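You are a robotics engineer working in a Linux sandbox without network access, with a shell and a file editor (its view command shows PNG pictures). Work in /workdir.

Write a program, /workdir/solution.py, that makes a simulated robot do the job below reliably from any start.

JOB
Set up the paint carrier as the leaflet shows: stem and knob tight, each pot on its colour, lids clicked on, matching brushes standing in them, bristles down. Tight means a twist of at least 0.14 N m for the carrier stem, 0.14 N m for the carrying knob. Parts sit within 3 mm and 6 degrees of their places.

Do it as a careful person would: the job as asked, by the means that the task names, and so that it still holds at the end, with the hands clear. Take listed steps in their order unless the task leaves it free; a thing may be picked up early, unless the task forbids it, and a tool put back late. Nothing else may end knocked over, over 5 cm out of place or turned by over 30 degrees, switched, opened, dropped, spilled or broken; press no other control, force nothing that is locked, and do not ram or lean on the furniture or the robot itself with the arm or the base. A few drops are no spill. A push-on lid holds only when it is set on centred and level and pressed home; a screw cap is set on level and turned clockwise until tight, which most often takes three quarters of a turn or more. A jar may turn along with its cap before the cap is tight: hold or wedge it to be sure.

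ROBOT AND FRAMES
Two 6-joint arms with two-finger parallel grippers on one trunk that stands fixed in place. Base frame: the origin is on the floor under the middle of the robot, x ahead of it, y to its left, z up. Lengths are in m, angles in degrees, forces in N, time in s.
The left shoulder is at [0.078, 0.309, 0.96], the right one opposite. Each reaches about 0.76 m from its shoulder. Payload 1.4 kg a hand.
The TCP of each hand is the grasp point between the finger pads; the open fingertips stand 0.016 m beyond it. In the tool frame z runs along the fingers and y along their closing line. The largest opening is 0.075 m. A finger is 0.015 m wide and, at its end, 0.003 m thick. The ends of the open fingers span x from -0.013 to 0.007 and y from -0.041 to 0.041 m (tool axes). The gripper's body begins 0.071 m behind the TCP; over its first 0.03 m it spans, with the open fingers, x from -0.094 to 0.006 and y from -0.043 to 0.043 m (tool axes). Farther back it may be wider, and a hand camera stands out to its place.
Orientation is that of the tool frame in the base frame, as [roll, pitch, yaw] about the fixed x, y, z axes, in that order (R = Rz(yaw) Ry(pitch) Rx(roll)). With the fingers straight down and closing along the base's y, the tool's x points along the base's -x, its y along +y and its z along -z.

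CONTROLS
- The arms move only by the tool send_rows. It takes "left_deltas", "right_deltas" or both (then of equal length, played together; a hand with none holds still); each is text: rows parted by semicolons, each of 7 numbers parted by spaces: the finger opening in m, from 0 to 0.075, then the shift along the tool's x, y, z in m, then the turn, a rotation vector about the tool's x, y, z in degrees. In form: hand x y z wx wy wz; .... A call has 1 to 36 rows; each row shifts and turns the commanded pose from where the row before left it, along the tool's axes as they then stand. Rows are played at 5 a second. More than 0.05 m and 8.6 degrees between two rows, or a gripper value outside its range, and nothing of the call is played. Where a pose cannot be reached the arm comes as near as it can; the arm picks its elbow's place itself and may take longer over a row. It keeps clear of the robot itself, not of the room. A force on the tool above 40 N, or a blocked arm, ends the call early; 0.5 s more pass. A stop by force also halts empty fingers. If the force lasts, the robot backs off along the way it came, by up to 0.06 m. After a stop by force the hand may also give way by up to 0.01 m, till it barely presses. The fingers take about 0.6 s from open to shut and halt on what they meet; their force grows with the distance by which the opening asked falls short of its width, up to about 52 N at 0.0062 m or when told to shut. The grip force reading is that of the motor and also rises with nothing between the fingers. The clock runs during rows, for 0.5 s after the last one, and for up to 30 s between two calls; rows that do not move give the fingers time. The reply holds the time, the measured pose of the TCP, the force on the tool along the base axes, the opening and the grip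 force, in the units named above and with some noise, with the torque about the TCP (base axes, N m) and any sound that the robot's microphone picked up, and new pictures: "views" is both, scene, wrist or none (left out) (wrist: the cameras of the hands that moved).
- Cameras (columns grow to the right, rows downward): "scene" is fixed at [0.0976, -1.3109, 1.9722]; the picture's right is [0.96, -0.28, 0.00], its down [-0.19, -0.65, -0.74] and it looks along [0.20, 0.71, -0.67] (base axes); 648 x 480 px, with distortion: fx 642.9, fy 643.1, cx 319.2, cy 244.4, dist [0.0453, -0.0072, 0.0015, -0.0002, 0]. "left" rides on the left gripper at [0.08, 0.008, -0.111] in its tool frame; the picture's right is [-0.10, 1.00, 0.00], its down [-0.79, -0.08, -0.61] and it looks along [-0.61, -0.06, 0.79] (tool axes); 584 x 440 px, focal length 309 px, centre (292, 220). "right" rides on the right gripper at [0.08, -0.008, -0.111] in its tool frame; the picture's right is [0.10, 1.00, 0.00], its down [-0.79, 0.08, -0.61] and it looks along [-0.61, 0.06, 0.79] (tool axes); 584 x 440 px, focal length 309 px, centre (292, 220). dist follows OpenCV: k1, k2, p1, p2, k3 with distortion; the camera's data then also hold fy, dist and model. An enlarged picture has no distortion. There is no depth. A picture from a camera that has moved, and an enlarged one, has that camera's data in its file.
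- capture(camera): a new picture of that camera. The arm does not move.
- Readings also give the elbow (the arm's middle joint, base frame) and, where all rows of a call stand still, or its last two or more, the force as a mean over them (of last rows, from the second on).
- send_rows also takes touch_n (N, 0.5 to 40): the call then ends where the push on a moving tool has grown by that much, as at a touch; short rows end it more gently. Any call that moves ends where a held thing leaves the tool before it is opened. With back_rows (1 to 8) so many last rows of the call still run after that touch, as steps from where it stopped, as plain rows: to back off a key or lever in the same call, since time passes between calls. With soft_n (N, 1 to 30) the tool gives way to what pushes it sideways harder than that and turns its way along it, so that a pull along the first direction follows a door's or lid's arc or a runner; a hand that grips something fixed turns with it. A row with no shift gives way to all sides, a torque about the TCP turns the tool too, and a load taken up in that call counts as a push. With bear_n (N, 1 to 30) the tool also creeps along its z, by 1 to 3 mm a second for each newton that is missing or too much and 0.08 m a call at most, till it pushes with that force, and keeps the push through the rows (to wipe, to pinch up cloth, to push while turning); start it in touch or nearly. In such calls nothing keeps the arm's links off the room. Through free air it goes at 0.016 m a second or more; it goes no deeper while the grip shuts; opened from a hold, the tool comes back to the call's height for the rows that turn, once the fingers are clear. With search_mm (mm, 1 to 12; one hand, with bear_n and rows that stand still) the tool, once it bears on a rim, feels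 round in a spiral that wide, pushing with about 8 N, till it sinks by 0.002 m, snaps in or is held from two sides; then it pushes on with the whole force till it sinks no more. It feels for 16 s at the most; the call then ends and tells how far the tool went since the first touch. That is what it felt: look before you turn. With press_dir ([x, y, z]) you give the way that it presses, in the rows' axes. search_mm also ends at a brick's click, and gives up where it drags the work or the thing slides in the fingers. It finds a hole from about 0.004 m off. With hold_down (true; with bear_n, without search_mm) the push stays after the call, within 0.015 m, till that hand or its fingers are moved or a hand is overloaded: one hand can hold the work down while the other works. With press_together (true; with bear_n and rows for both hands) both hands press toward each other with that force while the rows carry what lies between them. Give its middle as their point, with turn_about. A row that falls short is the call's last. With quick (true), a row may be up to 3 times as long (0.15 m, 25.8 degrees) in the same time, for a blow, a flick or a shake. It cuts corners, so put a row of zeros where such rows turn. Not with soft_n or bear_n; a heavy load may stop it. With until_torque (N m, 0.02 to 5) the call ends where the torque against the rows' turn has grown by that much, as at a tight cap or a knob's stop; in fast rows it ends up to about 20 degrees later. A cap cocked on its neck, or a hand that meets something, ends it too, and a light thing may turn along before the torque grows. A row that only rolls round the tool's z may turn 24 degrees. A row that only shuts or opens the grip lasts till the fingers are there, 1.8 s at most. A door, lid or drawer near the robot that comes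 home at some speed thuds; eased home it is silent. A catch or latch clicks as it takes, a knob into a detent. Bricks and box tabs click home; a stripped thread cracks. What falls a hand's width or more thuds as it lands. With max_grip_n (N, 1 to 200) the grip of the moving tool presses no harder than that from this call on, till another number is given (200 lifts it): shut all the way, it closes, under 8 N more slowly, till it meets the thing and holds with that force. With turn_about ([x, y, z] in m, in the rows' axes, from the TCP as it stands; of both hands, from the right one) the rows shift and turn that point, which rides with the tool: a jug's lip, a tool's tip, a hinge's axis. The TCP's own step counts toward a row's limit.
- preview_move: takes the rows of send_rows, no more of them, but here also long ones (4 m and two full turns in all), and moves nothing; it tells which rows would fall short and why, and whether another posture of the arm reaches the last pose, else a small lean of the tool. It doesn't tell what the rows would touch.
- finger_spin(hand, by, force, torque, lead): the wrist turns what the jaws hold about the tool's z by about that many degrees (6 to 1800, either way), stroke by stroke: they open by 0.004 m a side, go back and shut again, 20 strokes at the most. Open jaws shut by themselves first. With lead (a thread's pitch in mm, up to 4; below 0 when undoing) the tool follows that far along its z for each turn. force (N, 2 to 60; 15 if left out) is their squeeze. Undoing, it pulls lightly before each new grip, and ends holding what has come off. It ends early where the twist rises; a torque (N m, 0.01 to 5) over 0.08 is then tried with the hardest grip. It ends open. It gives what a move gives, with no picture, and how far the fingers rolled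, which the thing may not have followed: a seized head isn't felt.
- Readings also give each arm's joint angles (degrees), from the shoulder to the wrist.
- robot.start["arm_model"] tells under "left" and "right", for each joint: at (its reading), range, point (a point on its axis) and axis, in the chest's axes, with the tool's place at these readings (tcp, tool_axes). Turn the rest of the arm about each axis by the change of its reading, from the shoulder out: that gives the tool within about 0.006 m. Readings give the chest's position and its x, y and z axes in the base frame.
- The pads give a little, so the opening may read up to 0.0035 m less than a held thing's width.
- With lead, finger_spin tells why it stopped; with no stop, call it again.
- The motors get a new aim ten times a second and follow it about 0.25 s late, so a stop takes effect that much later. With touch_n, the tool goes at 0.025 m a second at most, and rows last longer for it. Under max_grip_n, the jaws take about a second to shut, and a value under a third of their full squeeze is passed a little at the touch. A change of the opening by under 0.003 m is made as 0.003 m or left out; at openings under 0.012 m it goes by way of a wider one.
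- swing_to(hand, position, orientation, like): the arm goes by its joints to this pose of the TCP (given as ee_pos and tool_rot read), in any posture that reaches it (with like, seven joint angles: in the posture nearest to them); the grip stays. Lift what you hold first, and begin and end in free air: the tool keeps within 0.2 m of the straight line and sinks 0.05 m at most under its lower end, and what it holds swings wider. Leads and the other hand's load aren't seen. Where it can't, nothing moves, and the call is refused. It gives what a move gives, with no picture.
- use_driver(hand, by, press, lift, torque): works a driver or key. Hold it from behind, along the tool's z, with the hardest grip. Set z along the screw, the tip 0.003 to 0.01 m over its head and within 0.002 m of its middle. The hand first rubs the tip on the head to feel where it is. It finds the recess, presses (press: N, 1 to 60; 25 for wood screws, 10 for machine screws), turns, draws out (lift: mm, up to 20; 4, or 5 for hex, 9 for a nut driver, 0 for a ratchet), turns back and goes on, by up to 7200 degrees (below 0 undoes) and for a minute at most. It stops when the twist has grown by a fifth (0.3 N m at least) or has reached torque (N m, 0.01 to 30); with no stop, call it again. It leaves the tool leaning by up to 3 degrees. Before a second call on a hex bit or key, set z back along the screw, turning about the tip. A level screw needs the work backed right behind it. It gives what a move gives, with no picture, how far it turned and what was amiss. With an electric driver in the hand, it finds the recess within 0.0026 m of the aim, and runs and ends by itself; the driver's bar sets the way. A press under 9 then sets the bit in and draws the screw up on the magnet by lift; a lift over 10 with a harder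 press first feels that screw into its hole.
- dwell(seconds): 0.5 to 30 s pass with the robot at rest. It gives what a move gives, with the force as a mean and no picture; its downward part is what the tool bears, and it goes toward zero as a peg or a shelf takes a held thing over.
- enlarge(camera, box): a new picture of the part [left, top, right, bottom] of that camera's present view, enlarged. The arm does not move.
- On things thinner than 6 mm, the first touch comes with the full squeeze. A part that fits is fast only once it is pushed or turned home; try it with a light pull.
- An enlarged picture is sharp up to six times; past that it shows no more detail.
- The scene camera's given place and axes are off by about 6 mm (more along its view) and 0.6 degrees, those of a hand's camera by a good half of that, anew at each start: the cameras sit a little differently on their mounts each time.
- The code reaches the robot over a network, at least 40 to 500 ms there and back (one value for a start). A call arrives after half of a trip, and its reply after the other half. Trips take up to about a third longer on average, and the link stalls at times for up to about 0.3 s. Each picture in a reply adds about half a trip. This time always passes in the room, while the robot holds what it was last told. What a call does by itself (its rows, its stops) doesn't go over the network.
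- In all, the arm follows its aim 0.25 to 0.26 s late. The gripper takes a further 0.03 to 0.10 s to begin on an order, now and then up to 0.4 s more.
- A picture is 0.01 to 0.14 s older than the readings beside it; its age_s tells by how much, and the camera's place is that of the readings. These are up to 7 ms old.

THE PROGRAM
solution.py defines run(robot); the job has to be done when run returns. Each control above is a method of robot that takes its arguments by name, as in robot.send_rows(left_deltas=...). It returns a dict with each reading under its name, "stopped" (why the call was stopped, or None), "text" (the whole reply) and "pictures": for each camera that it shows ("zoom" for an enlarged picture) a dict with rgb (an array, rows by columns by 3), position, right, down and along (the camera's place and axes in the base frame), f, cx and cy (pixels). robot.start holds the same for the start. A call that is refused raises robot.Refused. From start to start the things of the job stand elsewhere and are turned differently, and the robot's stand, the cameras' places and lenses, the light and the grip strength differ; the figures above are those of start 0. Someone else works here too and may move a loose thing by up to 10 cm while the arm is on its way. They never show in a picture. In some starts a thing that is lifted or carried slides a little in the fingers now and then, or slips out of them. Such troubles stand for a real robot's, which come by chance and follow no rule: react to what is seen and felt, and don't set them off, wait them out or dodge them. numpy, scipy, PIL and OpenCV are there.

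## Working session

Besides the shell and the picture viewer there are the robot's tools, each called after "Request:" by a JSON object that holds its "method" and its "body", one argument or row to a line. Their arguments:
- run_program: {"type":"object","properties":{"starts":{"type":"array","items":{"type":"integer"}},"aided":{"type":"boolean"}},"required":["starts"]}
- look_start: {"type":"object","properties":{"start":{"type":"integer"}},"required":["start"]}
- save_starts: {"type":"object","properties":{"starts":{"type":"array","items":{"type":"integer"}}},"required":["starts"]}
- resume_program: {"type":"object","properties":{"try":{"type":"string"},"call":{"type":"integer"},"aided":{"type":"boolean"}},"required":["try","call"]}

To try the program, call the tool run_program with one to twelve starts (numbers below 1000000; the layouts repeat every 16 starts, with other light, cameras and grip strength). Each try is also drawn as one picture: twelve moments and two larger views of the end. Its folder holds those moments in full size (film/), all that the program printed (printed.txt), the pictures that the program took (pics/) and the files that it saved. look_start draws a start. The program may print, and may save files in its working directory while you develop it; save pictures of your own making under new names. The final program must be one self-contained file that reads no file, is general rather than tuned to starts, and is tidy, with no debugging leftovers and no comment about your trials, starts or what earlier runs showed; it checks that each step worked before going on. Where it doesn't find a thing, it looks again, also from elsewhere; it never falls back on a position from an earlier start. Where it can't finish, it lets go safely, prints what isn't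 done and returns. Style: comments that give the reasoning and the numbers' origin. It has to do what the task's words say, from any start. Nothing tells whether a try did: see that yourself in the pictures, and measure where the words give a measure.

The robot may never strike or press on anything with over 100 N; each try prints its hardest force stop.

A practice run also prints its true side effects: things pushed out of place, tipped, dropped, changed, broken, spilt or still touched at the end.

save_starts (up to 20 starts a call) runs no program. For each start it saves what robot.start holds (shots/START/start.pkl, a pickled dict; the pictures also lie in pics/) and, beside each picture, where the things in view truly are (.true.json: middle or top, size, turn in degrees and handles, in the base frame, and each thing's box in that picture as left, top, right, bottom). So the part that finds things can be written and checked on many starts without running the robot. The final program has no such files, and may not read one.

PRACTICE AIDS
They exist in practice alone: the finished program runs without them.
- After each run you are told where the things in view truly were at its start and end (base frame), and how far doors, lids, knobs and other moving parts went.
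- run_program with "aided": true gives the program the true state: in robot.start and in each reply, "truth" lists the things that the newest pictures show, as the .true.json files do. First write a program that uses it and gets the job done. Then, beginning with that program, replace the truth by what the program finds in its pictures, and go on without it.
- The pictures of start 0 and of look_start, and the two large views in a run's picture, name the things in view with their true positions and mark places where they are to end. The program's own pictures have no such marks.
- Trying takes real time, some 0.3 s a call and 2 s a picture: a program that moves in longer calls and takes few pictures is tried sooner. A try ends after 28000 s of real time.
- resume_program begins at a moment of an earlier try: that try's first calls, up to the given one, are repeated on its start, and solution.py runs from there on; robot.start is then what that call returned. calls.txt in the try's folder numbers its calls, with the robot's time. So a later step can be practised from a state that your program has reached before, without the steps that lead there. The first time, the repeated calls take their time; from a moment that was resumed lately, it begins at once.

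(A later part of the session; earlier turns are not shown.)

```bash
cd /workdir; cat dev/src/00_head.py dev/src/10_geometry.py dev/src/20_vision.py
```

```text
"""Sets up the paint carrier in the leaflet's order: stem, knob, pots, lids, brushes.

The arms' readings are off by more than the parts' clearances, so everything is steered by the
hand cameras.  The outline of each part is fitted to the pictures, and one filter learns from
these fits both where the parts are and how each arm errs.  work() then repeats one cycle: choose
the next step from what is believed, do it, and check it by sight, touch or sound.  A step that
does not work out raises a Setback; the hands are freed and the step is planned anew.
"""

import collections
import itertools

import cv2
import numpy as np
from scipy.linalg import block_diag
from scipy.optimize import linear_sum_assignment
from scipy.spatial.distance import cdist
from scipy.spatial.transform import Rotation

MM = 0.001
DEG = np.pi / 180
UP = np.array([0.0, 0.0, 1.0])


# ======================================================================================
# Poses.  A pose is a 4 x 4 matrix, a twist is (rotation vector, shift).  Most helpers
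# also take stacks of them.
# ======================================================================================

def shift(vector):
    vector = np.asarray(vector, float)
    pose = np.tile(np.eye(4), vector.shape[:-1] + (1, 1))
    pose[..., :3, 3] = vector
    return pose


def turn(axis, angle):
    """Rotation about the axis 'x', 'y' or 'z'."""
    angle = np.asarray(angle, float)
    i, j = {"x": (1, 2), "y": (2, 0), "z": (0, 1)}[axis]
    pose = np.tile(np.eye(4), angle.shape + (1, 1))
    pose[..., i, i] = pose[..., j, j] = np.cos(angle)
    pose[..., j, i] = np.sin(angle)
    pose[..., i, j] = -np.sin(angle)
    return pose


inverse = np.linalg.inv


def place_of(pose):
    return pose[..., :3, 3]


def length(vector):
    return np.sqrt(np.sum(np.square(vector), axis=-1))


def unit(vector):
    return vector / np.maximum(length(vector), 1e-12)[..., None]


def wrap(angle):
    return (angle + np.pi) % (2 * np.pi) - np.pi


def heading(vector):
    return np.arctan2(vector[..., 1], vector[..., 0])


def apply(pose, points):
    """Points (n x 3) of the pose's own frame, in the outer frame."""
    return points @ np.swapaxes(pose[..., :3, :3], -1, -2) + pose[..., None, :3, 3]


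def raised(pose, height):
    return shift(np.multiply.outer(height, UP)) @ pose


def nudge(pose, twist):
    """The pose turned about its own origin and shifted, both in the outer axes."""
    twist = np.asarray(twist, float)
    out = shift(place_of(pose) + twist[..., 3:])
    out[..., :3, :3] = Rotation.from_rotvec(twist[..., :3]).as_matrix() @ pose[..., :3, :3]
    return out


def difference(goal, pose):
    """The twist that nudges pose onto goal."""
    spin = Rotation.from_matrix(goal[..., :3, :3] @ np.swapaxes(pose[..., :3, :3], -1, -2))
    return np.concatenate([spin.as_rotvec(), place_of(goal) - place_of(pose)], axis=-1)


def lever(offset):
    """Matrix that carries a twist over to a point at this offset on the same body."""
    out = np.eye(6)
    out[3:, :3] = np.cross(offset, np.eye(3))
    return out


def tilt_of(pose):
    return np.arccos(np.clip(pose[2, 2], -1, 1))


def aligned(pose, axis):
    """The pose turned the shortest way till its z lies along axis."""
    cross = np.cross(pose[:3, 2], axis)
    angle = np.arctan2(length(cross), pose[:3, 2] @ axis)
    return nudge(pose, np.r_[unit(cross) * angle, 0, 0, 0])


def tool_pose(position, yaw, lean):
    """Tool with a level closing line that faces yaw (camera behind) and leans forward."""
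    return shift(position) @ turn("z", yaw) @ turn("y", np.pi - np.asarray(lean))


def circle(radius, height, count):
    angle = np.arange(count) * 2 * np.pi / count
    return np.c_[radius * np.cos(angle), radius * np.sin(angle), np.full(count, height)]


def corners(low, high):
    return np.array(list(itertools.product(*zip(low, high))), float)


# ======================================================================================
# The robot's build.  Link lengths and ranges are those of robot.start["arm_model"], put
# in closed form; the hand's outline is measured in enlarged pictures of it.
# ======================================================================================

SIDES = {"left": 1, "right": -1}
SHOULDER_OUT, UPPER_ARM, WRIST_LINK = 0.020, 0.264, 0.074
FOREARM = np.array([-0.060, 0.0, 0.245])
WRIST_TO_TCP = np.array([0.044, 0.0, 0.1663])
# The elbow is straight at 14 degrees; nearer to that than 22 its angle is ill-conditioned.
JOINT_LOW = np.array([-148, -88, 22, -88, 2, -118]) * DEG
JOINT_HIGH = np.array([173, 118, 175, 88, 178, 118]) * DEG

# A finger from tip to root: tool z, tool x of its front edge, thickness.
FINGER = np.array([[16, -6, 3], [0, -19, 6], [-20, -35, 11], [-42, -56, 19], [-52, -75, 24],
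                   [-58, -96, 24], [-70, -96, 24]]) * MM
FINGER_BACK = 0.007
WIDE_OPEN = 0.075
BAR_POSE, BAR_SIZE = shift([0.0, 0.0, 0.845]), (0.32, 0.92, 0.07)


def shoulder(sign):
    return np.array([0.06, 0.3 * sign, 0.96])


def link_frames(sign, joints):
    """Frames after each of the six joints, and that of the tool."""
    q = np.moveaxis(joints, -1, 0)
    steps = [shift(shoulder(sign)) @ turn("z", -sign * q[0]),
             shift([SHOULDER_OUT, 0, 0]) @ turn("y", q[1]),
             shift([0, 0, UPPER_ARM]) @ turn("y", q[2]),
             shift(FOREARM) @ turn("y", q[3]),
             shift([0, 0, WRIST_LINK]) @ turn("x", -sign * (q[4] - np.pi / 2)),
             turn("z", -sign * q[5]),
             shift(WRIST_TO_TCP)]
    return list(itertools.accumulate(steps, np.matmul))


def forward(sign, joints):
    return link_frames(sign, joints)[-1]


def joints_for(sign, pose):
    """Joint angles (elbow up) for a tool pose.  Out of reach, the elbow leaves its range."""
    wrist = place_of(pose) - pose[..., :3, :3] @ WRIST_TO_TCP - shoulder(sign)
    swing = heading(wrist)
    axes = turn("z", -swing) @ pose
    pitch = np.arctan2(axes[..., 0, 2], axes[..., 2, 2]) % (2 * np.pi)
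    sideways = np.arcsin(np.clip(axes[..., 1, 2], -1, 1))
    roll = np.arctan2(axes[..., 1, 0], axes[..., 1, 1])
    out = length(wrist[..., :2]) - SHOULDER_OUT - WRIST_LINK * np.sin(pitch)
    high = wrist[..., 2] - WRIST_LINK * np.cos(pitch)
    fore = length(FOREARM)
    cosine = (out ** 2 + high ** 2 - UPPER_ARM ** 2 - fore ** 2) / (2 * UPPER_ARM * fore)
    bend = np.arccos(np.clip(cosine, -1, 1))
    upper = np.arctan2(out, high) - np.arctan2(fore * np.sin(bend), UPPER_ARM + fore * np.cos(bend))
    elbow = bend + np.arctan2(-FOREARM[0], FOREARM[2])
    return np.stack([-sign * swing, upper, elbow, pitch - upper - elbow,
                     np.pi / 2 + sign * sideways, -sign * roll], axis=-1)


def joint_room(joints):
    """The least angle that any joint has left to its end."""
    return np.minimum(joints - JOINT_LOW, JOINT_HIGH - joints).min(axis=-1)


def joint_axes(sign, joints):
    """A point on each joint's axis, the axis, and the tool's pose."""
    frames = link_frames(sign, joints)
    columns = zip(frames, (2, 1, 1, 1, 0, 2), (-sign, 1, 1, 1, -sign, -sign))
    axes = np.array([frame[:3, column] * way for frame, column, way in columns])
    return place_of(np.array(frames[:6])), axes, frames[6]


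def weight_torques(sign, joints):
    """Rough torques of the arm's own weight; only their pattern matters, for the sag."""
    at, axes, tool = joint_axes(sign, joints)
    torques = np.zeros(6)
    for centre, kilograms, carriers in (((at[1] + at[2]) / 2, 1.5, 2), ((at[2] + at[3]) / 2, 1.0, 3),
                                        (at[4], 0.5, 4), (at[4] + 0.06 * tool[:3, 2], 1.1, 5)):
        moments = np.cross(centre - at[:carriers], -9.81 * kilograms * UP)
        torques[:carriers] += np.sum(axes[:carriers] * moments, axis=1)
    return torques


def finger_section(z):
    """Front edge and thickness of a finger at this tool z."""
    return [np.interp(-z, -FINGER[:, 0], FINGER[:, column]) for column in (1, 2)]


def hand_balls(sign, opening):
    """The hand as balls (x, y, z, radius) in the tool frame: fingers, body, camera."""
    balls = []
    for z in np.array([14.5, 8, 1, -7, -16, -26, -37, -49, -62]) * MM:
        front, thick = finger_section(z)
        count = 2 + int((FINGER_BACK - front - thick) / max(0.8 * thick, 0.008))
        for x in np.linspace(FINGER_BACK - 0.4 * thick, front + 0.5 * thick, count):
            balls += [(x, way * (opening + thick) / 2, z, thick / 2) for way in (1, -1)]
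    balls += [(x, y, -0.079, 0.011) for x in np.linspace(-0.086, -0.002, 5)
              for y in np.linspace(-0.035, 0.035, 5)]
    balls += [(-0.044, 0, z, 0.032) for z in (-0.11, -0.135, -0.16, -0.185)]
    balls += [(x, 0.008 * sign, -0.122, 0.009) for x in (0.0, 0.02, 0.04, 0.06)]
    balls += [(-0.080, 0, -0.098, 0.018), (0.087, 0.009 * sign, -0.120, 0.018)]
    return np.array(balls)


def link_balls(sign, joints):
    """Centres and radii of balls round the upper arm, forearm and wrist motors."""
    frames = link_frames(sign, joints)
    centres = [apply(frames[1], np.linspace([0, 0, 0.04], [0, 0, UPPER_ARM], 5)),
               apply(frames[2], np.linspace([FOREARM[0], 0, 0], FOREARM, 6)),
               apply(frames[3], np.array([[-0.045, 0, 0.04], [-0.045, 0, WRIST_LINK],
                                          [-0.075, 0, WRIST_LINK]]))]
    return np.concatenate(centres, axis=-2), np.full(14, 0.04)


def hand_blocks(opening):
    """Convex pieces of the hand (corner points, tool frame) that its own camera sees."""
    blocks = [corners([-0.094, -0.045, -0.087], [0.007, 0.045, -0.066])]
    for way, pair in itertools.product((1, -1), zip(FINGER, FINGER[1:])):
        blocks.append(np.vstack([corners([front, way * opening / 2, z],
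                                         [FINGER_BACK, way * (opening / 2 + thick), z])
                                 for z, front, thick in pair]))
    return blocks


# ======================================================================================
# The kit.  Every part is a solid of revolution; its frame sits at the middle of its
# foot (a brush: at the tip of the bristles) with z along the axis.  Sizes are in mm and
# come from outlines fitted to enlarged pictures of the parts.
# ======================================================================================

# Colour classes.  The paints are in the order of the wells, anticlockwise from above.
RED, YELLOW, GREEN, BLUE, PURPLE, ORANGE, WOOD, WHITE, TRAY, OTHER = range(10)
PAINTS = (RED, YELLOW, GREEN, BLUE, PURPLE)
PAINT_NAMES = dict(zip(PAINTS, ("red", "yellow", "green", "blue", "purple")))

# Convex bodies as rings (radius, height).
PROFILES = {
    "base": [(102.3, 0), (104, 1.7), (104, 27), (103, 28)],
    "stem": [(12.5, 0), (14, 1.5), (14, 83), (13, 84)],
    "knob": [(11, 0), (14.5, 0.9), (17.4, 3.5), (19.4, 7.5), (20, 12), (20, 20), (19.3, 24),
             (17.1, 27.5), (13.8, 29.9), (10, 30.6)],
    "pot": [(23.6, 0), (24, 0.4), (24, 52.8), (23.3, 54)],
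    "lid": [(27.3, 0), (27.3, 15.2), (26.5, 16)],
    "brush": [(3, 0), (4.5, 4), (5, 10), (5.3, 33.5), (5.4, 100), (4.8, 132), (3.4, 135), (0.5, 136)],
}
PROFILES = {kind: np.array(rings, float) * MM for kind, rings in PROFILES.items()}
BASE_TOP, WELL_FLOOR, WELL_CIRCLE = 0.028, 0.012, 0.068
WELL_MOUTH = (0.0247, 0.0270)
WELL_SPOT = (0.0169, 0.0122)
POT_MOUTH = (0.0225, 0.054)
LID_HOLE = (0.0063, 0.0105)
STUD = (0.004, 0.014)
FERRULE = (0.016, 0.035)
LID_SEAT, POT_FLOOR = 0.041, 0.004
TRAY_FLOOR, TRAY_RIM = 0.004, 0.010
LEAFLET_SIZE = (0.425, 0.31, 0.08)      # an A3 sheet and the prop behind it
REST_STATIONS, REST_SIZE = (0.038, 0.108), (0.008, 0.022, 0.040)


def well_centre(paint):
    angle = paint * 2 * np.pi / len(PAINTS)
    return WELL_CIRCLE * np.array([np.cos(angle), np.sin(angle), 0.0])


class Part:
    """One part of the kit and what is believed about it."""

    def __init__(self, kind, colour):
        self.kind, self.colour = kind, colour
        self.radius, self.height = PROFILES[kind].max(axis=0)
        self.well = colour if colour in PAINTS else None
        self.state = "lost"     # lost, loose, held or fitted
        self.pose = None        # loose: in the world; held: in the hand's camera; fitted: in the base
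        self.misses = 0         # pictures in a row that should have shown it and did not
        self.fast = False       # screwed tight, clicked on, or in a seat that needs neither
        self.fallen = False     # once it has dropped, it may lie anyhow
        self.tried = []         # the arms and grips that have been chosen for it

    def __str__(self):
        return f"{PAINT_NAMES[self.colour]} {self.kind}" if self.colour in PAINTS else self.kind

    def seat(self, well=None):
        """Where the leaflet has this part, in the base's frame."""
        if self.kind in ("stem", "knob"):
            return shift(UP * (BASE_TOP + (self.kind == "knob") * PROFILES["stem"][-1, 1]))
        height = WELL_FLOOR + {"pot": 0.0, "lid": LID_SEAT, "brush": POT_FLOOR}[self.kind]
        return shift(well_centre(self.well if well is None else well) + height * UP)

    def solids(self, pose):
        out = [Cylinder(pose, self.radius, self.height)]
        if self.kind in ("base", "stem"):
            out.append(Cylinder(pose @ shift(UP * self.height), *STUD))
        return out

    def middle(self, pose):
        return place_of(pose) + pose[..., :3, 2] * self.height / 2

    def skin(self, pose):
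        """Points on the part's surface, about 0.012 m apart."""
        heights = np.linspace(0, self.height, 2 + int(self.height / 0.012))
        return apply(pose, np.vstack([circle(self.radius, z, 4 + int(self.radius / 0.0025)) for z in heights]))

    def balls(self, pose):
        points = self.skin(pose)
        return np.c_[points, np.zeros(len(points))]


class Cylinder:
    def __init__(self, pose, radius, height):
        self.into = inverse(pose @ shift(UP * height / 2))
        self.radius, self.half = radius, height / 2

    def distance(self, points):
        p = apply(self.into, points)
        side, end = np.hypot(p[..., 0], p[..., 1]) - self.radius, np.abs(p[..., 2]) - self.half
        return np.hypot(np.maximum(side, 0), np.maximum(end, 0)) + np.minimum(np.maximum(side, end), 0)

    def hides(self, eye, points):
        """Which sight lines from the eye to the points pass through it (or within 1.5 mm)."""
        start = apply(self.into, eye[None])[0]
        way = apply(self.into, points) - start + 1e-9
        square = way[:, 0] ** 2 + way[:, 1] ** 2
        nearest = -(way[:, :2] @ start[:2]) / square
        chord = nearest ** 2 - (start[:2] @ start[:2] - (self.radius + 0.0015) ** 2) / square
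        half_chord = np.sqrt(np.maximum(chord, 0))
        ends = (np.array([[-self.half], [self.half]]) - start[2]) / way[:, 2]
        enter = np.maximum(np.maximum(nearest - half_chord, ends.min(axis=0)), 0)
        leave = np.minimum(np.minimum(nearest + half_chord, ends.max(axis=0)), 0.997)
        return enter < leave
< truncated lines 357-369 >
...art + 1e-9
        ends = np.array([(-self.half - start) / way, (self.half - start) / way])
        return np.maximum(ends.min(axis=0).max(axis=1), 0) < np.minimum(ends.max(axis=0).min(axis=1), 1)


class Balls:
    def __init__(self, centres, radii):
        self.centres, self.radii = centres, radii

    def distance(self, points):
        gaps = cdist(points.reshape(-1, 3), self.centres) - self.radii
        return gaps.min(axis=1).reshape(points.shape[:-1])

    def hides(self, eye, points):
        ways, centres = points - eye, self.centres - eye
        share = np.clip(ways @ centres.T / np.sum(ways ** 2, axis=1)[:, None], 0, 1)
        return np.any(length(share[..., None] * ways[:, None] - centres) < self.radii, axis=1)


# ======================================================================================
# Vision.  A part is measured by laying its predicted outline on the edges in a picture.
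# ======================================================================================

def colour_cast(rgb):
    """The table's colour in a whole hand-camera picture, scaled to a green of 1.

    The gripper's body fills the lower edge and is neutral grey, which takes out the
    camera's cast well enough to tell the bright neutral pixels from the pale blue trays."""
    body = np.median(rgb[385:430, 150:400].reshape(-1, 3), axis=0) + 1.0
    small = cv2.resize(rgb, None, fx=0.25, fy=0.25, interpolation=cv2.INTER_AREA).reshape(-1, 3)
    ratio = small / body
    neutral = (ratio.max(axis=1) > 1.6) & (np.ptp(ratio, axis=1) < 0.14 * ratio.max(axis=1))
    white = np.median(small[neutral], axis=0) if neutral.mean() > 0.03 else body * [1.02, 1, 0.95]
    return white / white[1]


def classify(rgb):
    """Colour class of each pixel of a balanced picture (the table at 0.7).  The limits lie
    in the gaps between the kit's clusters of hue and saturation."""
    hue, saturation, value = cv2.split(cv2.cvtColor(rgb, cv2.COLOR_RGB2HSV))
    label = np.full(hue.shape, OTHER, np.uint8)
    label[(saturation < 0.15) & (value > 0.33)] = WHITE
    for colour, low, high, least, darkest in (
            (TRAY, 185, 226, 0.15, 0.25), (WOOD, 18, 50, 0.17, 0.2), (RED, -20, 10, 0.35, 0.08),
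            (ORANGE, 10, 23, 0.45, 0.2), (ORANGE, 10, 30, 0.63, 0.2), (YELLOW, 41, 65, 0.42, 0.2),
            (YELLOW, 33, 65, 0.65, 0.08), (GREEN, 95, 165, 0.3, 0.06), (BLUE, 216, 244, 0.46, 0.08),
            (BLUE, 224, 244, 0.25, 0.2), (PURPLE, 250, 300, 0.3, 0.08)):
        label[((hue - low) % 360 < high - low) & (saturation > least) & (value > darkest)] = colour
    return label


class Picture:
    """A hand camera's picture, balanced and classified, with the hand masked out."""

    def __init__(self, shot, white, tool_in_camera, opening):
        self.f = shot["f"]
        self.centre = np.array([shot["cx"], shot["cy"]]) - 0.5
        self.rgb = cv2.GaussianBlur((shot["rgb"] * (0.7 / white)).astype(np.float32), (0, 0), 0.8)
        self.label = classify(self.rgb)
        blocks = [apply(tool_in_camera, block) for block in hand_blocks(opening)]
        self.above_palm, self.free = self.outside(blocks[:1]), self.outside(blocks)

    def outside(self, blocks):
        """Mask of the pixels that miss these convex blocks, by 1.5 mm at the fingertips."""
        mask = np.ones(self.label.shape, np.uint8)
        for block in blocks:
            cv2.fillConvexPoly(mask, cv2.convexHull(self.project(block).astype(np.int32)), 0)
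        rim = 2 * int(round(self.f / 100)) + 1
        return cv2.erode(mask, np.ones((rim, rim), np.uint8), borderValue=0)

    def project(self, points):
        """Pixels of points given in the camera's frame."""
        return self.centre + self.f * points[..., :2] / np.maximum(points[..., 2:], 0.005)

    def rays(self, pixels):
        slopes = (np.asarray(pixels, float) - self.centre) / self.f
        return np.concatenate([slopes, np.ones(slopes.shape[:-1] + (1,))], axis=-1)

    @staticmethod
    def at(image, pixels):
        columns = np.clip(np.rint(pixels[..., 0]), 0, image.shape[1] - 1).astype(int)
        return image[np.clip(np.rint(pixels[..., 1]), 0, image.shape[0] - 1).astype(int), columns]


class Outline:
    """The contours of a rigid group of parts, as points that a picture can be asked about.

    members: (part, its pose in the group's frame).  in_the_way: solids in the camera's frame.
    The camera looks in between the fingers, so these hide nothing of a part that they hold."""

    def __init__(self, members, in_the_way, held=False):
        self.members, self.in_the_way, self.held = members, in_the_way, held

    @staticmethod
    def silhouette(rings, pose, colour, spacing):
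        """Points on the silhouette of a convex body, spacing (an angle) apart."""
        cloud = apply(pose, np.vstack([circle(radius, height, 72) for radius, height in rings]))
        facing = aligned(np.eye(4), unit(cloud.mean(axis=0)))[:3, :3]
        seen = cloud @ facing
        flat = seen[:, :2] / np.maximum(seen[:, 2:], 0.005)
        hull = cv2.convexHull((1000 * flat).astype(np.float32), returnPoints=False)[:, 0]
        loop = cloud[np.r_[hull, hull[0]]]
        along = np.r_[0, np.cumsum(length(np.diff(unit(loop), axis=0)))]
        stations = np.linspace(0, along[-1], int(np.clip(along[-1] / spacing, 16, 200)), endpoint=False)
        points, ahead = (np.column_stack([np.interp(s, along, column) for column in loop.T])
                         for s in (stations, stations + 1e-4))
        outward = np.cross(ahead - points, points)
        outward *= np.sign(outward @ -cloud.mean(axis=0))[:, None]
        return points, outward, np.full(len(points), colour)

    @staticmethod
    def rim(size, pose, colour, colour_inside, spacing, mouth=None):
        """Points on a circular edge that faces the camera, as far as they show through mouth."""
        eye = place_of(inverse(pose))
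        count = int(np.clip(2 * np.pi * size[0] / length(eye) / spacing, 10, 90))
        points = circle(*size, count)
        shown = np.full(count, eye[2] - size[1] > 0.15 * length(eye))
        if mouth is not None:
            passing = points + (eye - points) * (mouth[1] - size[1]) / (eye[2] - size[1])
            shown &= length(passing[:, :2]) < mouth[0] - 0.002
        tangents = np.cross(UP, points[shown]) @ pose[:3, :3].T
        points = apply(pose, points[shown])
        outward = np.cross(points, tangents) * (1 if colour_inside else -1)
        return points, outward, np.full(len(points), colour)

    def curves(self, part, pose, spacing):
        points, outward, colour = self.silhouette(PROFILES[part.kind], pose, part.colour, spacing)
        if part.kind == "brush":
            # The bristles have the colour of wood; the shiny ferrule has none of its own.
            section = np.searchsorted(FERRULE, apply(inverse(pose), points)[:, 2])
            colour[section == 0] = WOOD
            points, outward, colour = points[section != 1], outward[section != 1], colour[section != 1]
        yield points, outward, colour
        if part.kind == "base":
            filled = {other.well for other, _ in self.members}
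            for paint in set(PAINTS) - filled:
                well = pose @ shift(well_centre(paint))
                yield self.rim(WELL_MOUTH, well, WOOD, False, spacing)
                yield self.rim(WELL_SPOT, well, paint, True, spacing, WELL_MOUTH)
        elif part.kind == "pot":
            yield self.rim(POT_MOUTH, pose, part.colour, True, spacing)
        elif part.kind == "lid":
            yield self.rim(LID_HOLE, pose, WHITE, False, spacing, (0.018, part.height))

    def points(self, picture, pose):
        """Visible contour points (camera frame), their normals in the picture, the colour on
        their inner side, and the share of the contour that is visible."""
        placed = [(part, pose @ local) for part, local in self.members]
        solids = [(part, solid) for part, at in placed for solid in part.solids(at)]
        shown = picture.above_palm if self.held else picture.free
        found, total = [], 0
        for part, at in placed:
            points, outward, colour = map(np.concatenate, zip(*self.curves(part, at, 4.0 / picture.f)))
            total += len(points)
            keep = np.flatnonzero((points[:, 2] > 0.02) & (picture.at(shown, picture.project(points)) > 0))
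            for solid in self.in_the_way + [solid for owner, solid in solids if owner is not part]:
                keep = keep[~solid.hides(np.zeros(3), points[keep])]
            found.append((points[keep], outward[keep], colour[keep]))
        points, outward, colour = map(np.concatenate, zip(*found))
        return points, unit(outward[:, :2]), colour, len(points) / total

    def slide(self, picture, pose, spread):
        """Rough fit: slides the outline over the picture to where the colours agree best.
        spread is the covariance of the pose.  Gives the agreement (0 to 1) and the new pose."""
        points, normal, colour, _ = self.points(picture, pose)
        if len(points) < 8:
            return 0.0, pose
        every = 1 + len(points) // 160
        points, normal, colour = points[::every], normal[::every], colour[::every]
        moves = pixel_motion(picture, np.tile(points.mean(axis=0), (2, 1)), np.eye(2), pose)
        doubt = moves @ spread @ moves.T + 0.5 * np.eye(2)
        reach = np.clip(3 * np.sqrt(np.diag(doubt)), 3, 110)
        step = max(1.0, reach.max() / 18)
        axes = [step * np.arange(-(r // step), r // step + 1) for r in reach]
        offsets = np.stack(np.meshgrid(*axes), axis=-1).reshape(-1, 2)
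        pixels = picture.project(points) + offsets[:, None]
        inner, outer = (picture.at(picture.label, pixels + way * (1.5 + step / 2) * normal) == colour
                        for way in (-1, 1))
        agreement = np.mean(inner * np.where(outer, 0.3, 1.0), axis=1)
        best = np.argmax(agreement - 0.003 * np.sum(offsets @ inverse(doubt) * offsets, axis=1))
        return agreement[best], nudge(pose, spread @ moves.T @ np.linalg.solve(doubt, offsets[best]))

    def fit(self, pictures, guess, spread):
        """The match of the outline to the edges of all pictures, or None."""
        _, pose = self.slide(pictures[0], guess, spread)
        if length(place_of(pose) - place_of(guess)) > 0.004:
            _, pose = self.slide(pictures[0], pose, spread / 9)
        return self.refine(pictures, pose, guess, spread, (6.0, 4.0, 2.5, 2.0))

    def refine(self, pictures, pose, guess, spread, reaches):
        """Fine fit in rounds, each of which seeks the edges within so many pixels."""
        stiffness = inverse(spread)
        for reach in reaches:
            rows, gaps, scale, total = [], [], [], 0
            for picture in pictures:
                points, normal, colour, _ = self.points(picture, pose)
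                if len(points):
                    zoom = np.sqrt(picture.f / pictures[0].f)
                    gap, valid = self.edges(picture, picture.project(points), normal, colour, reach, zoom)
                    rows.append(pixel_motion(picture, points, normal, pose)[valid])
                    gaps.append(gap[valid])
                    scale.append(np.full(valid.sum(), zoom * reach / 3.5))
                    total += len(points)
            if sum(map(len, gaps)) < 8:
                return None
            rows, gaps, scale = map(np.concatenate, (rows, gaps, scale))
            twist, pull = np.zeros(6), stiffness @ difference(guess, pose)
            for softness in (3, 1.5, 1, 1):
                # Cauchy weights; an edge point is good to about 0.6 px, neighbours not independent.
                weight = 1 / (1 + ((gaps - rows @ twist) / (softness * scale)) ** 2) / 0.6 ** 2
                information = (rows.T * weight) @ rows
                twist = np.linalg.solve(information + stiffness, (rows.T * weight) @ gaps + pull)
            pose, left = nudge(pose, twist), gaps - rows @ twist
        return Match(pose, information, (rows.T * weight) @ left, np.sum(np.abs(left) < 2 * scale) / total)

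    def edges(self, picture, pixels, normal, colour, reach, zoom):
        """Distance along each normal to the nearest clear edge with the right colour inside.
        An enlarged picture is probed in steps that are zoom times as long."""
        offsets = 0.5 * np.arange(-int(2 * reach) - 6, int(2 * reach) + 7)
        probes = (pixels[:, None] + zoom * normal[:, None] * offsets[:, None]).astype(np.float32)
        rgb = cv2.remap(picture.rgb, probes[..., 0], probes[..., 1], cv2.INTER_CUBIC,
                        borderMode=cv2.BORDER_REPLICATE)
        contrast = length(np.gradient(rgb, 0.5, axis=1))
        label = picture.at(picture.label, probes)
        # A held part mirrors the dark hand.
        own = (label == colour[:, None]) | self.held & (label == OTHER)
        before, here, after = contrast[:, 5:-7], contrast[:, 6:-6], contrast[:, 7:-5]
        score = np.sqrt(np.minimum(here, 0.15)) * np.exp(-0.5 * (offsets[6:-6] / reach) ** 2)
        score *= (here >= before) & (here > after) & (here > 0.015 * zoom) & (own[:, :-12] | own[:, 2:-10])
        score *= np.where(label[:, 11:-1] == colour[:, None], 0.45, 1.0)
        index = np.arange(len(pixels)), score.argmax(axis=1)
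        bend = np.minimum(before[index] - 2 * here[index] + after[index], -1e-9)
        gap = offsets[6 + index[1]] + 0.25 * np.clip((before[index] - after[index]) / bend, -1, 1)
        return zoom * gap, score[index] > 0


class Match:
    """A fitted pose (camera frame), what the edges alone say about a twist of it (information
    and gradient), and the share of the outline that lies on an edge."""

    def __init__(self, pose, information, gradient, support):
        self.pose, self.information, self.gradient, self.support = pose, information, gradient, support

    def shared_errors(self, part, focal):
        """Covariance of the errors that all edge points have in common.  Sheen (0.1 mm) and blur
        (0.2 px) change the seeming size, and so the depth; the round knob hardly shows its tilt."""
        sight = part.middle(self.pose)
        depth = sight * (0.002 + (0.1 * MM + 0.2 * length(sight) / focal) / max(part.radius, 0.025))
        tilt = {"base": 0.2, "knob": 4.0}.get(part.kind, 0.7) * DEG
        to_foot = lever(place_of(self.pose) - sight)
        return to_foot @ block_diag(np.eye(3) * tilt ** 2,
                                    np.eye(3) * (0.0012 * length(sight)) ** 2 + np.outer(depth, depth)) @ to_foot.T


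def best_of(matches):
    return max(filter(None, matches), key=lambda match: match.support, default=None)


def pixel_motion(picture, points, directions, pose):
    """How far each point's pixel moves along its direction for a twist of the pose."""
    slope = np.c_[directions, -np.sum(directions * points[:, :2], axis=1) / points[:, 2]]
    slope *= picture.f / points[:, 2:]
    return np.c_[np.cross(points - place_of(pose), slope), slope]
```

```bash
cd /workdir; cat dev/src/30_world.py dev/src/35_ground.py
```

```text
# ======================================================================================
# What is where.  The arms' readings are off by millimetres and degrees, so one Kalman
# filter holds both the errors of the two arms and the places of the parts, and every
# picture refines both.  Its frame is the base frame, lifted so that the table is z = 0.
# ======================================================================================

USUAL_TABLE_HEIGHT = 0.74       # first guess only: the filter measures the height
SIGHT = 0.5                     # farther off, a brush is under 7 pixels wide

# The unknowns of one arm: joint zeros, sag (per N m, joints 2 to 5), scale of the gear
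# play, twist of the arm's foot, twist of the camera on its mount, and a leftover twist
# of the tool that is drawn anew for each picture.  Means and spreads come from fitting
# this model to views of the carrier base, widened to cover the errors in the data sheet.
ZERO, SAG, PLAY, FOOT, MOUNT, LEFTOVER = (slice(a, b) for a, b in
                                          ((0, 6), (6, 10), (10, 11), (11, 17), (17, 23), (23, 29)))
ARM_MEAN = np.r_[np.zeros(6), np.array([0.04, -0.03, 0.28, 0.1]) * DEG, 1.0, np.zeros(18)]
ARM_SPREAD = np.r_[np.array([0.4, 0.4, 0.4, 2.5, 2.5, 2.5, 0.03, 0.05, 0.15, 0.4]) * DEG, 0.25,
                   [0.6 * DEG] * 3, [9 * MM] * 3, [0.25 * DEG] * 3, [2.2 * MM] * 3,
                   [0.15 * DEG] * 3, [0.7 * MM] * 3]
PLAY_BY_TRAVEL = np.array([0.12, 0.04, 0.0, 0.01, 0.055, 0.04]) * DEG
PLAY_BY_WEIGHT = np.array([0.0, 0.0, 0.0, 0.15, 0.12, 0.0]) * DEG


def level_spread(xy, z=0.0, yaw=0.0, tilt=0.0):
    """Covariance of a twist from standard deviations."""
    return np.diag(np.square([tilt, tilt, yaw, xy, xy, z]))


def into_axes(pose, spread):
    """A twist's covariance, from outer axes into those of the pose."""
    both = block_diag(pose[:3, :3], pose[:3, :3])
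    return both.T @ spread @ both


class World:
    def __init__(self):
        self.base, self.stem, self.knob = Part("base", WOOD), Part("stem", WOOD), Part("knob", ORANGE)
        self.pots = [Part("pot", paint) for paint in PAINTS]
        self.lids = [Part("lid", WHITE) for _ in PAINTS]
        self.brushes = [Part("brush", paint) for paint in PAINTS]
        self.parts = [self.base, self.stem, self.knob] + self.pots + self.lids + self.brushes
        self.sought, self.surveyed, self.inspected = [self.base], False, False
        self.arms, self.ground = [], Ground()
        # The bar that carries the two arms; the leaflet and the brush rests join it once seen.
        self.fixtures = [Box(raised(BAR_POSE, -USUAL_TABLE_HEIGHT), BAR_SIZE)]
        size = len(ARM_MEAN)
        self.slot = {side: slice(i * size, (i + 1) * size) for i, side in enumerate(SIDES)}
        self.slot.update({part: slice(2 * size + 6 * i, 2 * size + 6 * i + 6)
                          for i, part in enumerate(self.parts)})
        self.errors = {side: ARM_MEAN.copy() for side in SIDES}
        self.spread = np.diag(np.r_[ARM_SPREAD, ARM_SPREAD, np.zeros(6 * len(self.parts))] ** 2)
        heights = [FOOT.stop - 1, size + FOOT.stop - 1]
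        self.spread[np.ix_(heights, heights)] += 0.02 ** 2

    # ---- the parts -------------------------------------------------------------------

    def fitted(self):
        return [part for part in self.parts if part.state == "fitted"]

    def members(self, part):
        """What is rigidly joined to this part.  The brushes stand loosely, so they never are."""
        riders = [rider for rider in self.fitted() if part is self.base and rider.fast and rider.kind != "brush"]
        return [(part, np.eye(4))] + [(rider, rider.pose) for rider in riders]

    def pose_of(self, part):
        return self.base.pose @ part.pose if part.state == "fitted" else part.pose

    def seat_of(self, part):
        return self.base.pose @ part.seat()

    def solids(self, without=(), frame=np.eye(4)):
        """All parts that are not in a hand.  A lost part counts where it was last seen."""
        return [solid for part in self.parts
                if part.pose is not None and part.state != "held" and part not in without
                for solid in part.solids(inverse(frame) @ self.pose_of(part))]

    def loosen(self, part, xy, yaw):
        """Note that a part may have been pushed about."""
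        self.spread[self.slot[part], self.slot[part]] += level_spread(xy, yaw=yaw)

    def put(self, part, pose, spread):
        """Start afresh on a loose part."""
        slot = self.slot[part]
        self.spread[slot, :] = self.spread[:, slot] = 0.0
        self.spread[slot, slot] = spread
        part.state, part.pose, part.misses = "loose", pose, 0

    def lose(self, arm):
        """Note that the arm's load has dropped out of the fingers."""
        part, pose = arm.holding, arm.load_pose()
        part.state, part.fallen, arm.holding = "lost", True, None
        part.pose = raised(pose, -part.skin(pose)[:, 2].min())

    # ---- the filter ------------------------------------------------------------------

    def begin_picture(self, arm):
        """Forget the last picture's leftover twist, and let the arm's model drift a little,
        as it fits only locally."""
        slot = self.slot[arm.side]
        fresh = slice(slot.start + LEFTOVER.start, slot.stop)
        self.spread[fresh, :] = self.spread[:, fresh] = 0.0
        self.errors[arm.side][LEFTOVER] = 0.0
        drift = np.zeros(len(ARM_MEAN))
        drift[FOOT], drift[LEFTOVER] = [0.01 * DEG] * 3 + [0.08 * MM] * 3, ARM_SPREAD[LEFTOVER]
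        self.spread[slot, slot] += np.diag(drift ** 2)

    def sensitivity(self, arm, part):
        """How the part's pose in the camera changes with each unknown of the filter."""
        errors, step = self.errors[arm.side], 1e-5
        camera = arm.camera()
        moves = difference(arm.camera(errors + step * np.eye(len(errors))), camera).T / step
        out = np.zeros((6, len(self.spread)))
        out[:, self.slot[arm.side]] = -lever(place_of(part.pose) - place_of(camera)) @ moves
        out[:, self.slot[part]] = np.eye(6)
        return block_diag(camera[:3, :3], camera[:3, :3]).T @ out

    def absorb(self, arm, part, match):
        """Kalman update with a fitted outline."""
        strength, directions = np.linalg.eigh(match.information)
        root = np.sqrt(np.maximum(strength, 1.0))
        rows = root[:, None] * directions.T
        surprise = (directions.T @ match.gradient / root
                    - rows @ difference(inverse(arm.camera()) @ part.pose, match.pose))
        noise = rows @ match.shared_errors(part, arm.focal) @ rows.T + np.eye(6)
        return self.update(rows @ self.sensitivity(arm, part), surprise, noise)

    def ground_part(self, part):
        """Kalman update with the fact that a loose part rests on the table or on a tray."""
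        lowest = part.skin(part.pose)[:, 2].min()
        floor = min(self.ground.height(part.middle(part.pose)), TRAY_FLOOR)
        link = np.eye(len(self.spread))[[self.slot[part].stop - 1]]
        if abs(floor - lowest) < 0.7 * TRAY_FLOOR:
            self.update(link, np.array([floor - lowest]), np.array([[(0.3 * MM) ** 2]]))

    def update(self, link, surprise, noise):
        """False, and no change, if the measurement is too surprising."""
        expected = inverse(link @ self.spread @ link.T + noise)
        if surprise @ expected @ surprise > 12 + 3 * len(surprise):
            return False
        gain = self.spread @ link.T @ expected
        change = gain @ surprise
        self.spread -= gain @ link @ self.spread
        self.spread = (self.spread + self.spread.T) / 2
        for side in SIDES:
            self.errors[side] += change[self.slot[side]]
        for part in self.parts:
            if part.state == "loose":
                part.pose = nudge(part.pose, change[self.slot[part]])
        return True

    # ---- pictures --------------------------------------------------------------------

    def outline(self, arm, members):
        """The outline of these parts, with all that may stand between them and this camera."""
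        camera, own = arm.camera(), [part for part, _ in members]
        in_the_way = self.solids(own, camera) + [other.body(camera) for other in self.arms if other is not arm]
        if arm.holding is not None:
            in_the_way += arm.holding.solids(arm.holding.pose)
        return Outline(members, in_the_way)

    def observe(self, arm, pictures):
        """Take in the pictures from one camera pose.  Gives the parts that they confirm."""
        self.begin_picture(arm)
        eye = place_of(arm.camera())
        loose = sorted((part for part in self.parts if part.state == "loose"),
                       key=lambda part: length(place_of(part.pose) - eye) - part.radius)
        seen = [part for part in loose if self.track(arm, pictures, part)]
        seen += [arm.holding] if arm.holding is not None and self.check_load(arm, pictures) else []
        return seen + [part for part in self.sought if part not in seen
                       and (part.state == "lost" or part.state == "loose" and part.misses)
                       and self.discover(arm, pictures[0], part)]

    def check_load(self, arm, pictures):
        """Measure how the held part lies in the fingers.  Between two flat pads it can slide
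        along them and swivel about the closing line, and hardly move otherwise.  It counts as
        having slid only if its outline fits clearly better elsewhere."""
        part, tool = arm.holding, inverse(arm.mount())
        outline = Outline([(part, np.eye(4))], self.solids(frame=arm.camera()), held=True)

        def spread_for(slide):
            spread = np.diag(np.square([0.7 * DEG, slide * DEG / MM, 0.7 * DEG, slide, min(slide, 1.5 * MM), slide]))
            to_foot = lever(place_of(part.pose) - place_of(tool))
            return to_foot @ into_axes(arm.mount(), spread) @ to_foot.T

        spread = spread_for(arm.load_doubt)
        match = outline.refine(pictures, part.pose, part.pose, spread, (2 + 2 * arm.load_doubt / MM, 2.5, 2.0))
        to_beat = max(match.support + 0.1, 0.8) if match and match.support > 0.6 else 0.65
        for swivel in (0, 10, -10, 20, -20, 30, -30) if to_beat < 0.9 else ():
            rival = outline.fit(pictures, tool @ turn("y", swivel * DEG) @ arm.mount() @ part.pose, spread_for(5 * MM))
            if rival and rival.support > to_beat:
                match, spread, to_beat = rival, spread_for(8 * MM), rival.support + 0.03
        if match is None or match.support < 0.5:
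            return False
        gain = spread @ inverse(spread + match.shared_errors(part, arm.focal))
        change = gain @ difference(match.pose, part.pose)
        trace("load", "%.2f" % match.support, *((change / np.repeat([DEG, MM], 3),) if length(change[3:]) > MM else ()))
        part.pose, arm.load_doubt = nudge(part.pose, change), 0.3 * MM
        return True

    def track(self, arm, pictures, part):
        """Measure a loose part where it is expected; count a miss if it is not there."""
        camera = arm.camera()
        guess = inverse(camera) @ part.pose
        outline = self.outline(arm, self.members(part))
        points, _, _, shown = outline.points(pictures[0], guess)
        least_points, least_share = (50, 0.05) if part is self.base else (16, 0.45)
        if len(points) < least_points or shown < least_share or length(place_of(guess)) - part.radius > SIGHT:
            return False
        link = self.sensitivity(arm, part)
        spread = 2 * link @ self.spread @ link.T + level_spread(1.5 * MM, 1.5 * MM, 1.5 * DEG, 1.5 * DEG)
        # Only the base shows its yaw, and a fit catches a yaw that is off by a few degrees at most.
        steps = int(2 * np.sqrt(np.diag(self.spread)[self.slot[part]][2]) / (5 * DEG)) * (part is self.base)
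        match = best_of(outline.fit(pictures, guess @ turn("z", 5 * DEG * step), spread)
                        for step in range(-steps, steps + 1))
        if match and match.support > 0.55:
            for _ in range(2):
                if self.absorb(arm, part, match):
                    part.misses = 0
                    return True
                self.loosen(part, 0.01, 10 * DEG)
        part.misses += 1
        return False

    def discover(self, arm, picture, part):
        """Search the whole picture for a part."""
        camera = arm.camera()
        outline = self.outline(arm, self.members(part))
        blind = np.sqrt(np.diag(self.spread)[self.slot[arm.side]][FOOT][-1])
        spread = into_axes(camera, level_spread(0.004 + 0.15 * part.radius, 0.002 + blind, 6 * DEG,
                                                1.5 * DEG + 2 * blind))
        slid = sorted((outline.slide(picture, inverse(camera) @ pose, spread)
                       for pose in self.guesses(camera, picture, part)), key=lambda item: -item[0])
        matches = [outline.fit([picture], pose, spread) for agreement, pose in slid[:3] if agreement > 0.25]
        match = best_of(match for match in matches if match and self.convincing(outline, picture, part, match)
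                        and self.vacant(part, camera @ match.pose))
        if match is None:
            return False
        before = part.state, part.pose, part.misses, self.spread.copy()
        self.put(part, resting(part, camera @ match.pose),
                 level_spread(0.03, 0.0 if part is self.base else 0.003, 20 * DEG))
        if self.absorb(arm, part, match):
            return True
        part.state, part.pose, part.misses, self.spread = before
        return False

    @staticmethod
    def convincing(outline, picture, part, match):
        points, _, colour, shown = outline.points(picture, match.pose)
        if part.kind == "base":
            return match.support > 0.65 and shown > 0.3 and len(set(colour) & set(PAINTS)) >= 2
        return match.support > 0.72 and shown > 0.65 and len(points) >= 16

    def others(self, part):
        """The solids that a sighting of this part must not be explained by."""
        return self.fixtures + self.solids([other for other in self.parts if other.state == "lost"]
                                           + [member for member, _ in self.members(part)])

    def vacant(self, part, pose):
        middle = part.middle(pose)[None]
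        return all(solid.distance(middle)[0] > min(part.radius, part.height / 2) / 2 for solid in self.others(part))

    def guesses(self, camera, picture, part):
        """Resting poses that could explain the patches of the part's colour."""
        known = self.others(part)
        eye = place_of(camera)
        for pixels in patches(picture, part):
            rays = picture.rays(pixels) @ camera[:3, :3].T
            if rays[:, 2].max() > -0.1:
                continue
            middle = {"base": BASE_TOP, "brush": 0.014}.get(part.kind, part.height / 2 + 0.003)
            points = eye + rays * ((middle - eye[2]) / rays[:, 2:])
            centre = np.median(points, axis=0)
            area = len(pixels) * (apply(inverse(camera), centre[None])[0, 2] / picture.f) ** 2
            if not (0.3 < area / (2 * part.radius * max(part.height, part.radius)) < 5
                    and centre[0] > 0.1 and length(centre - eye) - part.radius < SIGHT):
                continue
            if part is not self.base and any(solid.hides(eye, centre[None])[0] for solid in known):
                continue
            if part is self.base:
                yield from shift(centre - middle * UP) @ turn("z", np.arange(0, 360, 12) * DEG)
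            elif part.kind == "brush":
                along = heading(np.linalg.svd(points - centre, full_matrices=False)[2][0])
                for yaw in (along, along + np.pi):
                    yield shift(centre) @ turn("z", yaw) @ turn("y", np.pi / 2) @ shift(-0.085 * UP)
            else:
                yield shift(centre - part.height / 2 * UP)


def patches(picture, part):
    """Pixels of each connected patch that could be this part."""
    mask = ((picture.label == part.colour) & (picture.free > 0)).astype(np.uint8)
    mask = cv2.morphologyEx(mask, cv2.MORPH_OPEN, np.ones((3, 3), np.uint8))
    count, index, stats, _ = cv2.connectedComponentsWithStats(mask, connectivity=4)
    for i in range(1, count):
        if stats[i, cv2.CC_STAT_AREA] > 80:
            yield np.argwhere(index == i)[:, ::-1]


def resting(part, pose):
    """The nearest pose in which the part rests on the table or on a tray."""
    if part.kind == "brush":
        pose = aligned(pose, unit(pose[:3, 2] * [1, 1, 0]))
        pose[2, 3] = 0.016
    else:
        pose = aligned(pose, UP)
        pose[2, 3] = 0.0 if part.kind == "base" else 0.003
    return pose


class Ground:
    """A map of the table top in 5 mm cells: bare table, tray floors and tray rims."""

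    CELL, CORNER, SHAPE = 0.005, np.array([0.05, -0.85]), (180, 340)

    def __init__(self):
        index = np.indices(self.SHAPE).reshape(2, -1).T
        self.points = np.c_[self.CORNER + self.CELL * index, np.full(len(index), TRAY_FLOOR)]
        self.votes = np.zeros(len(index))               # for tray, less those against
        self.heights = np.full(self.SHAPE, TRAY_RIM)    # unmapped ground may be a rim
        self.even = np.zeros(self.SHAPE)                # radius of level ground round each cell

    def cell(self, points):
        index = np.rint((points[..., :2] - self.CORNER) / self.CELL).astype(int)
        return tuple(np.moveaxis(np.clip(index, 0, np.array(self.SHAPE) - 1), -1, 0))

    def height(self, points):
        return self.heights[self.cell(points)]

    def add(self, picture, camera, solids):
        """Count the colour of each cell that the picture shows from nearby."""
        seen = apply(inverse(camera), self.points)
        pixels = picture.project(seen)
        keep = np.flatnonzero((seen[:, 2] > 0.05) & (length(seen) < 0.55) & (picture.at(picture.free, pixels) > 0))
        for solid in solids:
            keep = keep[~solid.hides(place_of(camera), self.points[keep])]
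        label = picture.at(picture.label, pixels[keep])
        self.votes[keep] += 1.0 * (label == TRAY) - 1.0 * (label == WHITE)

    def finish(self, footprints):
        """Draw the map.  footprints are points on the parts' feet: a tray is a patch of its
        colour that reaches to some, and since the table is convex, all between is on it."""
        under = self.cell(footprints)
        mask = cv2.morphologyEx((self.votes > 0).reshape(self.SHAPE).astype(np.uint8), cv2.MORPH_OPEN,
                                np.ones((5, 5), np.uint8))
        count, patch = cv2.connectedComponents(cv2.dilate(mask, np.ones((5, 5), np.uint8)))
        support = [np.transpose(under)[:, ::-1]]
        self.heights[:] = 0.0
        for number in set(patch[under]) - {0}:
            cells = np.argwhere((patch == number) & (mask > 0))[:, ::-1]
            if len(cells) * self.CELL ** 2 > 0.02:
                support.append(np.rint(cv2.boxPoints(cv2.minAreaRect(cells))).astype(np.int32))
                cv2.fillConvexPoly(self.heights, support[-1], TRAY_FLOOR)
                cv2.polylines(self.heights, support[-1:], True, TRAY_RIM, 3)
        level = np.zeros(self.SHAPE, np.uint8)
        cv2.fillConvexPoly(level, cv2.convexHull(np.vstack(support).astype(np.int32)), 1)
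        level[self.heights == TRAY_RIM] = 0
        self.even = self.CELL * cv2.distanceTransform(level, cv2.DIST_L2, 5)


def printed_points(views):
    """Points of the room, by crossing the sight lines of features that two views share."""
    sift, sights = cv2.SIFT_create(contrastThreshold=0.02), []
    for picture, camera in views:
        grey = np.clip(255 * picture.rgb.mean(axis=2), 0, 255).astype(np.uint8)
        features, looks = sift.detectAndCompute(grey, picture.free)
        if len(features) > 1:
            rays = unit(picture.rays([feature.pt for feature in features])) @ camera[:3, :3].T
            sights.append((place_of(camera), rays, looks))
    points = []
    for (eye, rays, looks), (other_eye, other_rays, other_looks) in itertools.combinations(sights, 2):
        for best, second in cv2.BFMatcher().knnMatch(looks, other_looks, k=2):
            ray, other_ray = rays[best.queryIdx], other_rays[best.trainIdx]
            if best.distance < 0.75 * second.distance and ray @ other_ray < np.cos(6 * DEG):
                far, other_far = np.linalg.lstsq(np.c_[ray, -other_ray], other_eye - eye, rcond=None)[0]
                if min(far, other_far) > 0.18 and length(eye + far * ray - other_eye - other_far * other_ray) < 0.004:
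                    points.append(eye + far * ray)
    return np.reshape(points, (-1, 3))


def sheet_through(points):
    """The leaflet as a box round the steep plane that holds most of the points, or None."""
    if len(points) < 20:
        return None
    trios = points[np.random.default_rng(0).integers(len(points), size=(400, 3))]
    normals = unit(np.cross(trios[:, 1] - trios[:, 0], trios[:, 2] - trios[:, 0]))
    near = np.abs(np.sum((points - trios[:, :1]) * normals[:, None], axis=2)) < 0.008
    points = points[near[np.argmax(near.sum(axis=1) * (length(normals[:, :2]) > 0.5))]]
    if len(points) < 20:
        return None
    normal = np.linalg.svd(points - points.mean(axis=0), full_matrices=False)[2][2]
    normal *= np.sign(normal[0])
    level = unit(np.cross(UP, normal))
    pose = np.eye(4)
    pose[:3, :3] = np.c_[level, np.cross(normal, level), normal]
    middle = np.percentile(points @ pose[:3, :3], [1, 99], axis=0).mean(axis=0)
    middle[1] = LEAFLET_SIZE[1] / 2 - middle[2] * pose[2, 2] / pose[2, 1]     # it stands on the table
    return Box(pose @ shift(middle + LEAFLET_SIZE[2] / 2 * UP), LEAFLET_SIZE)
```

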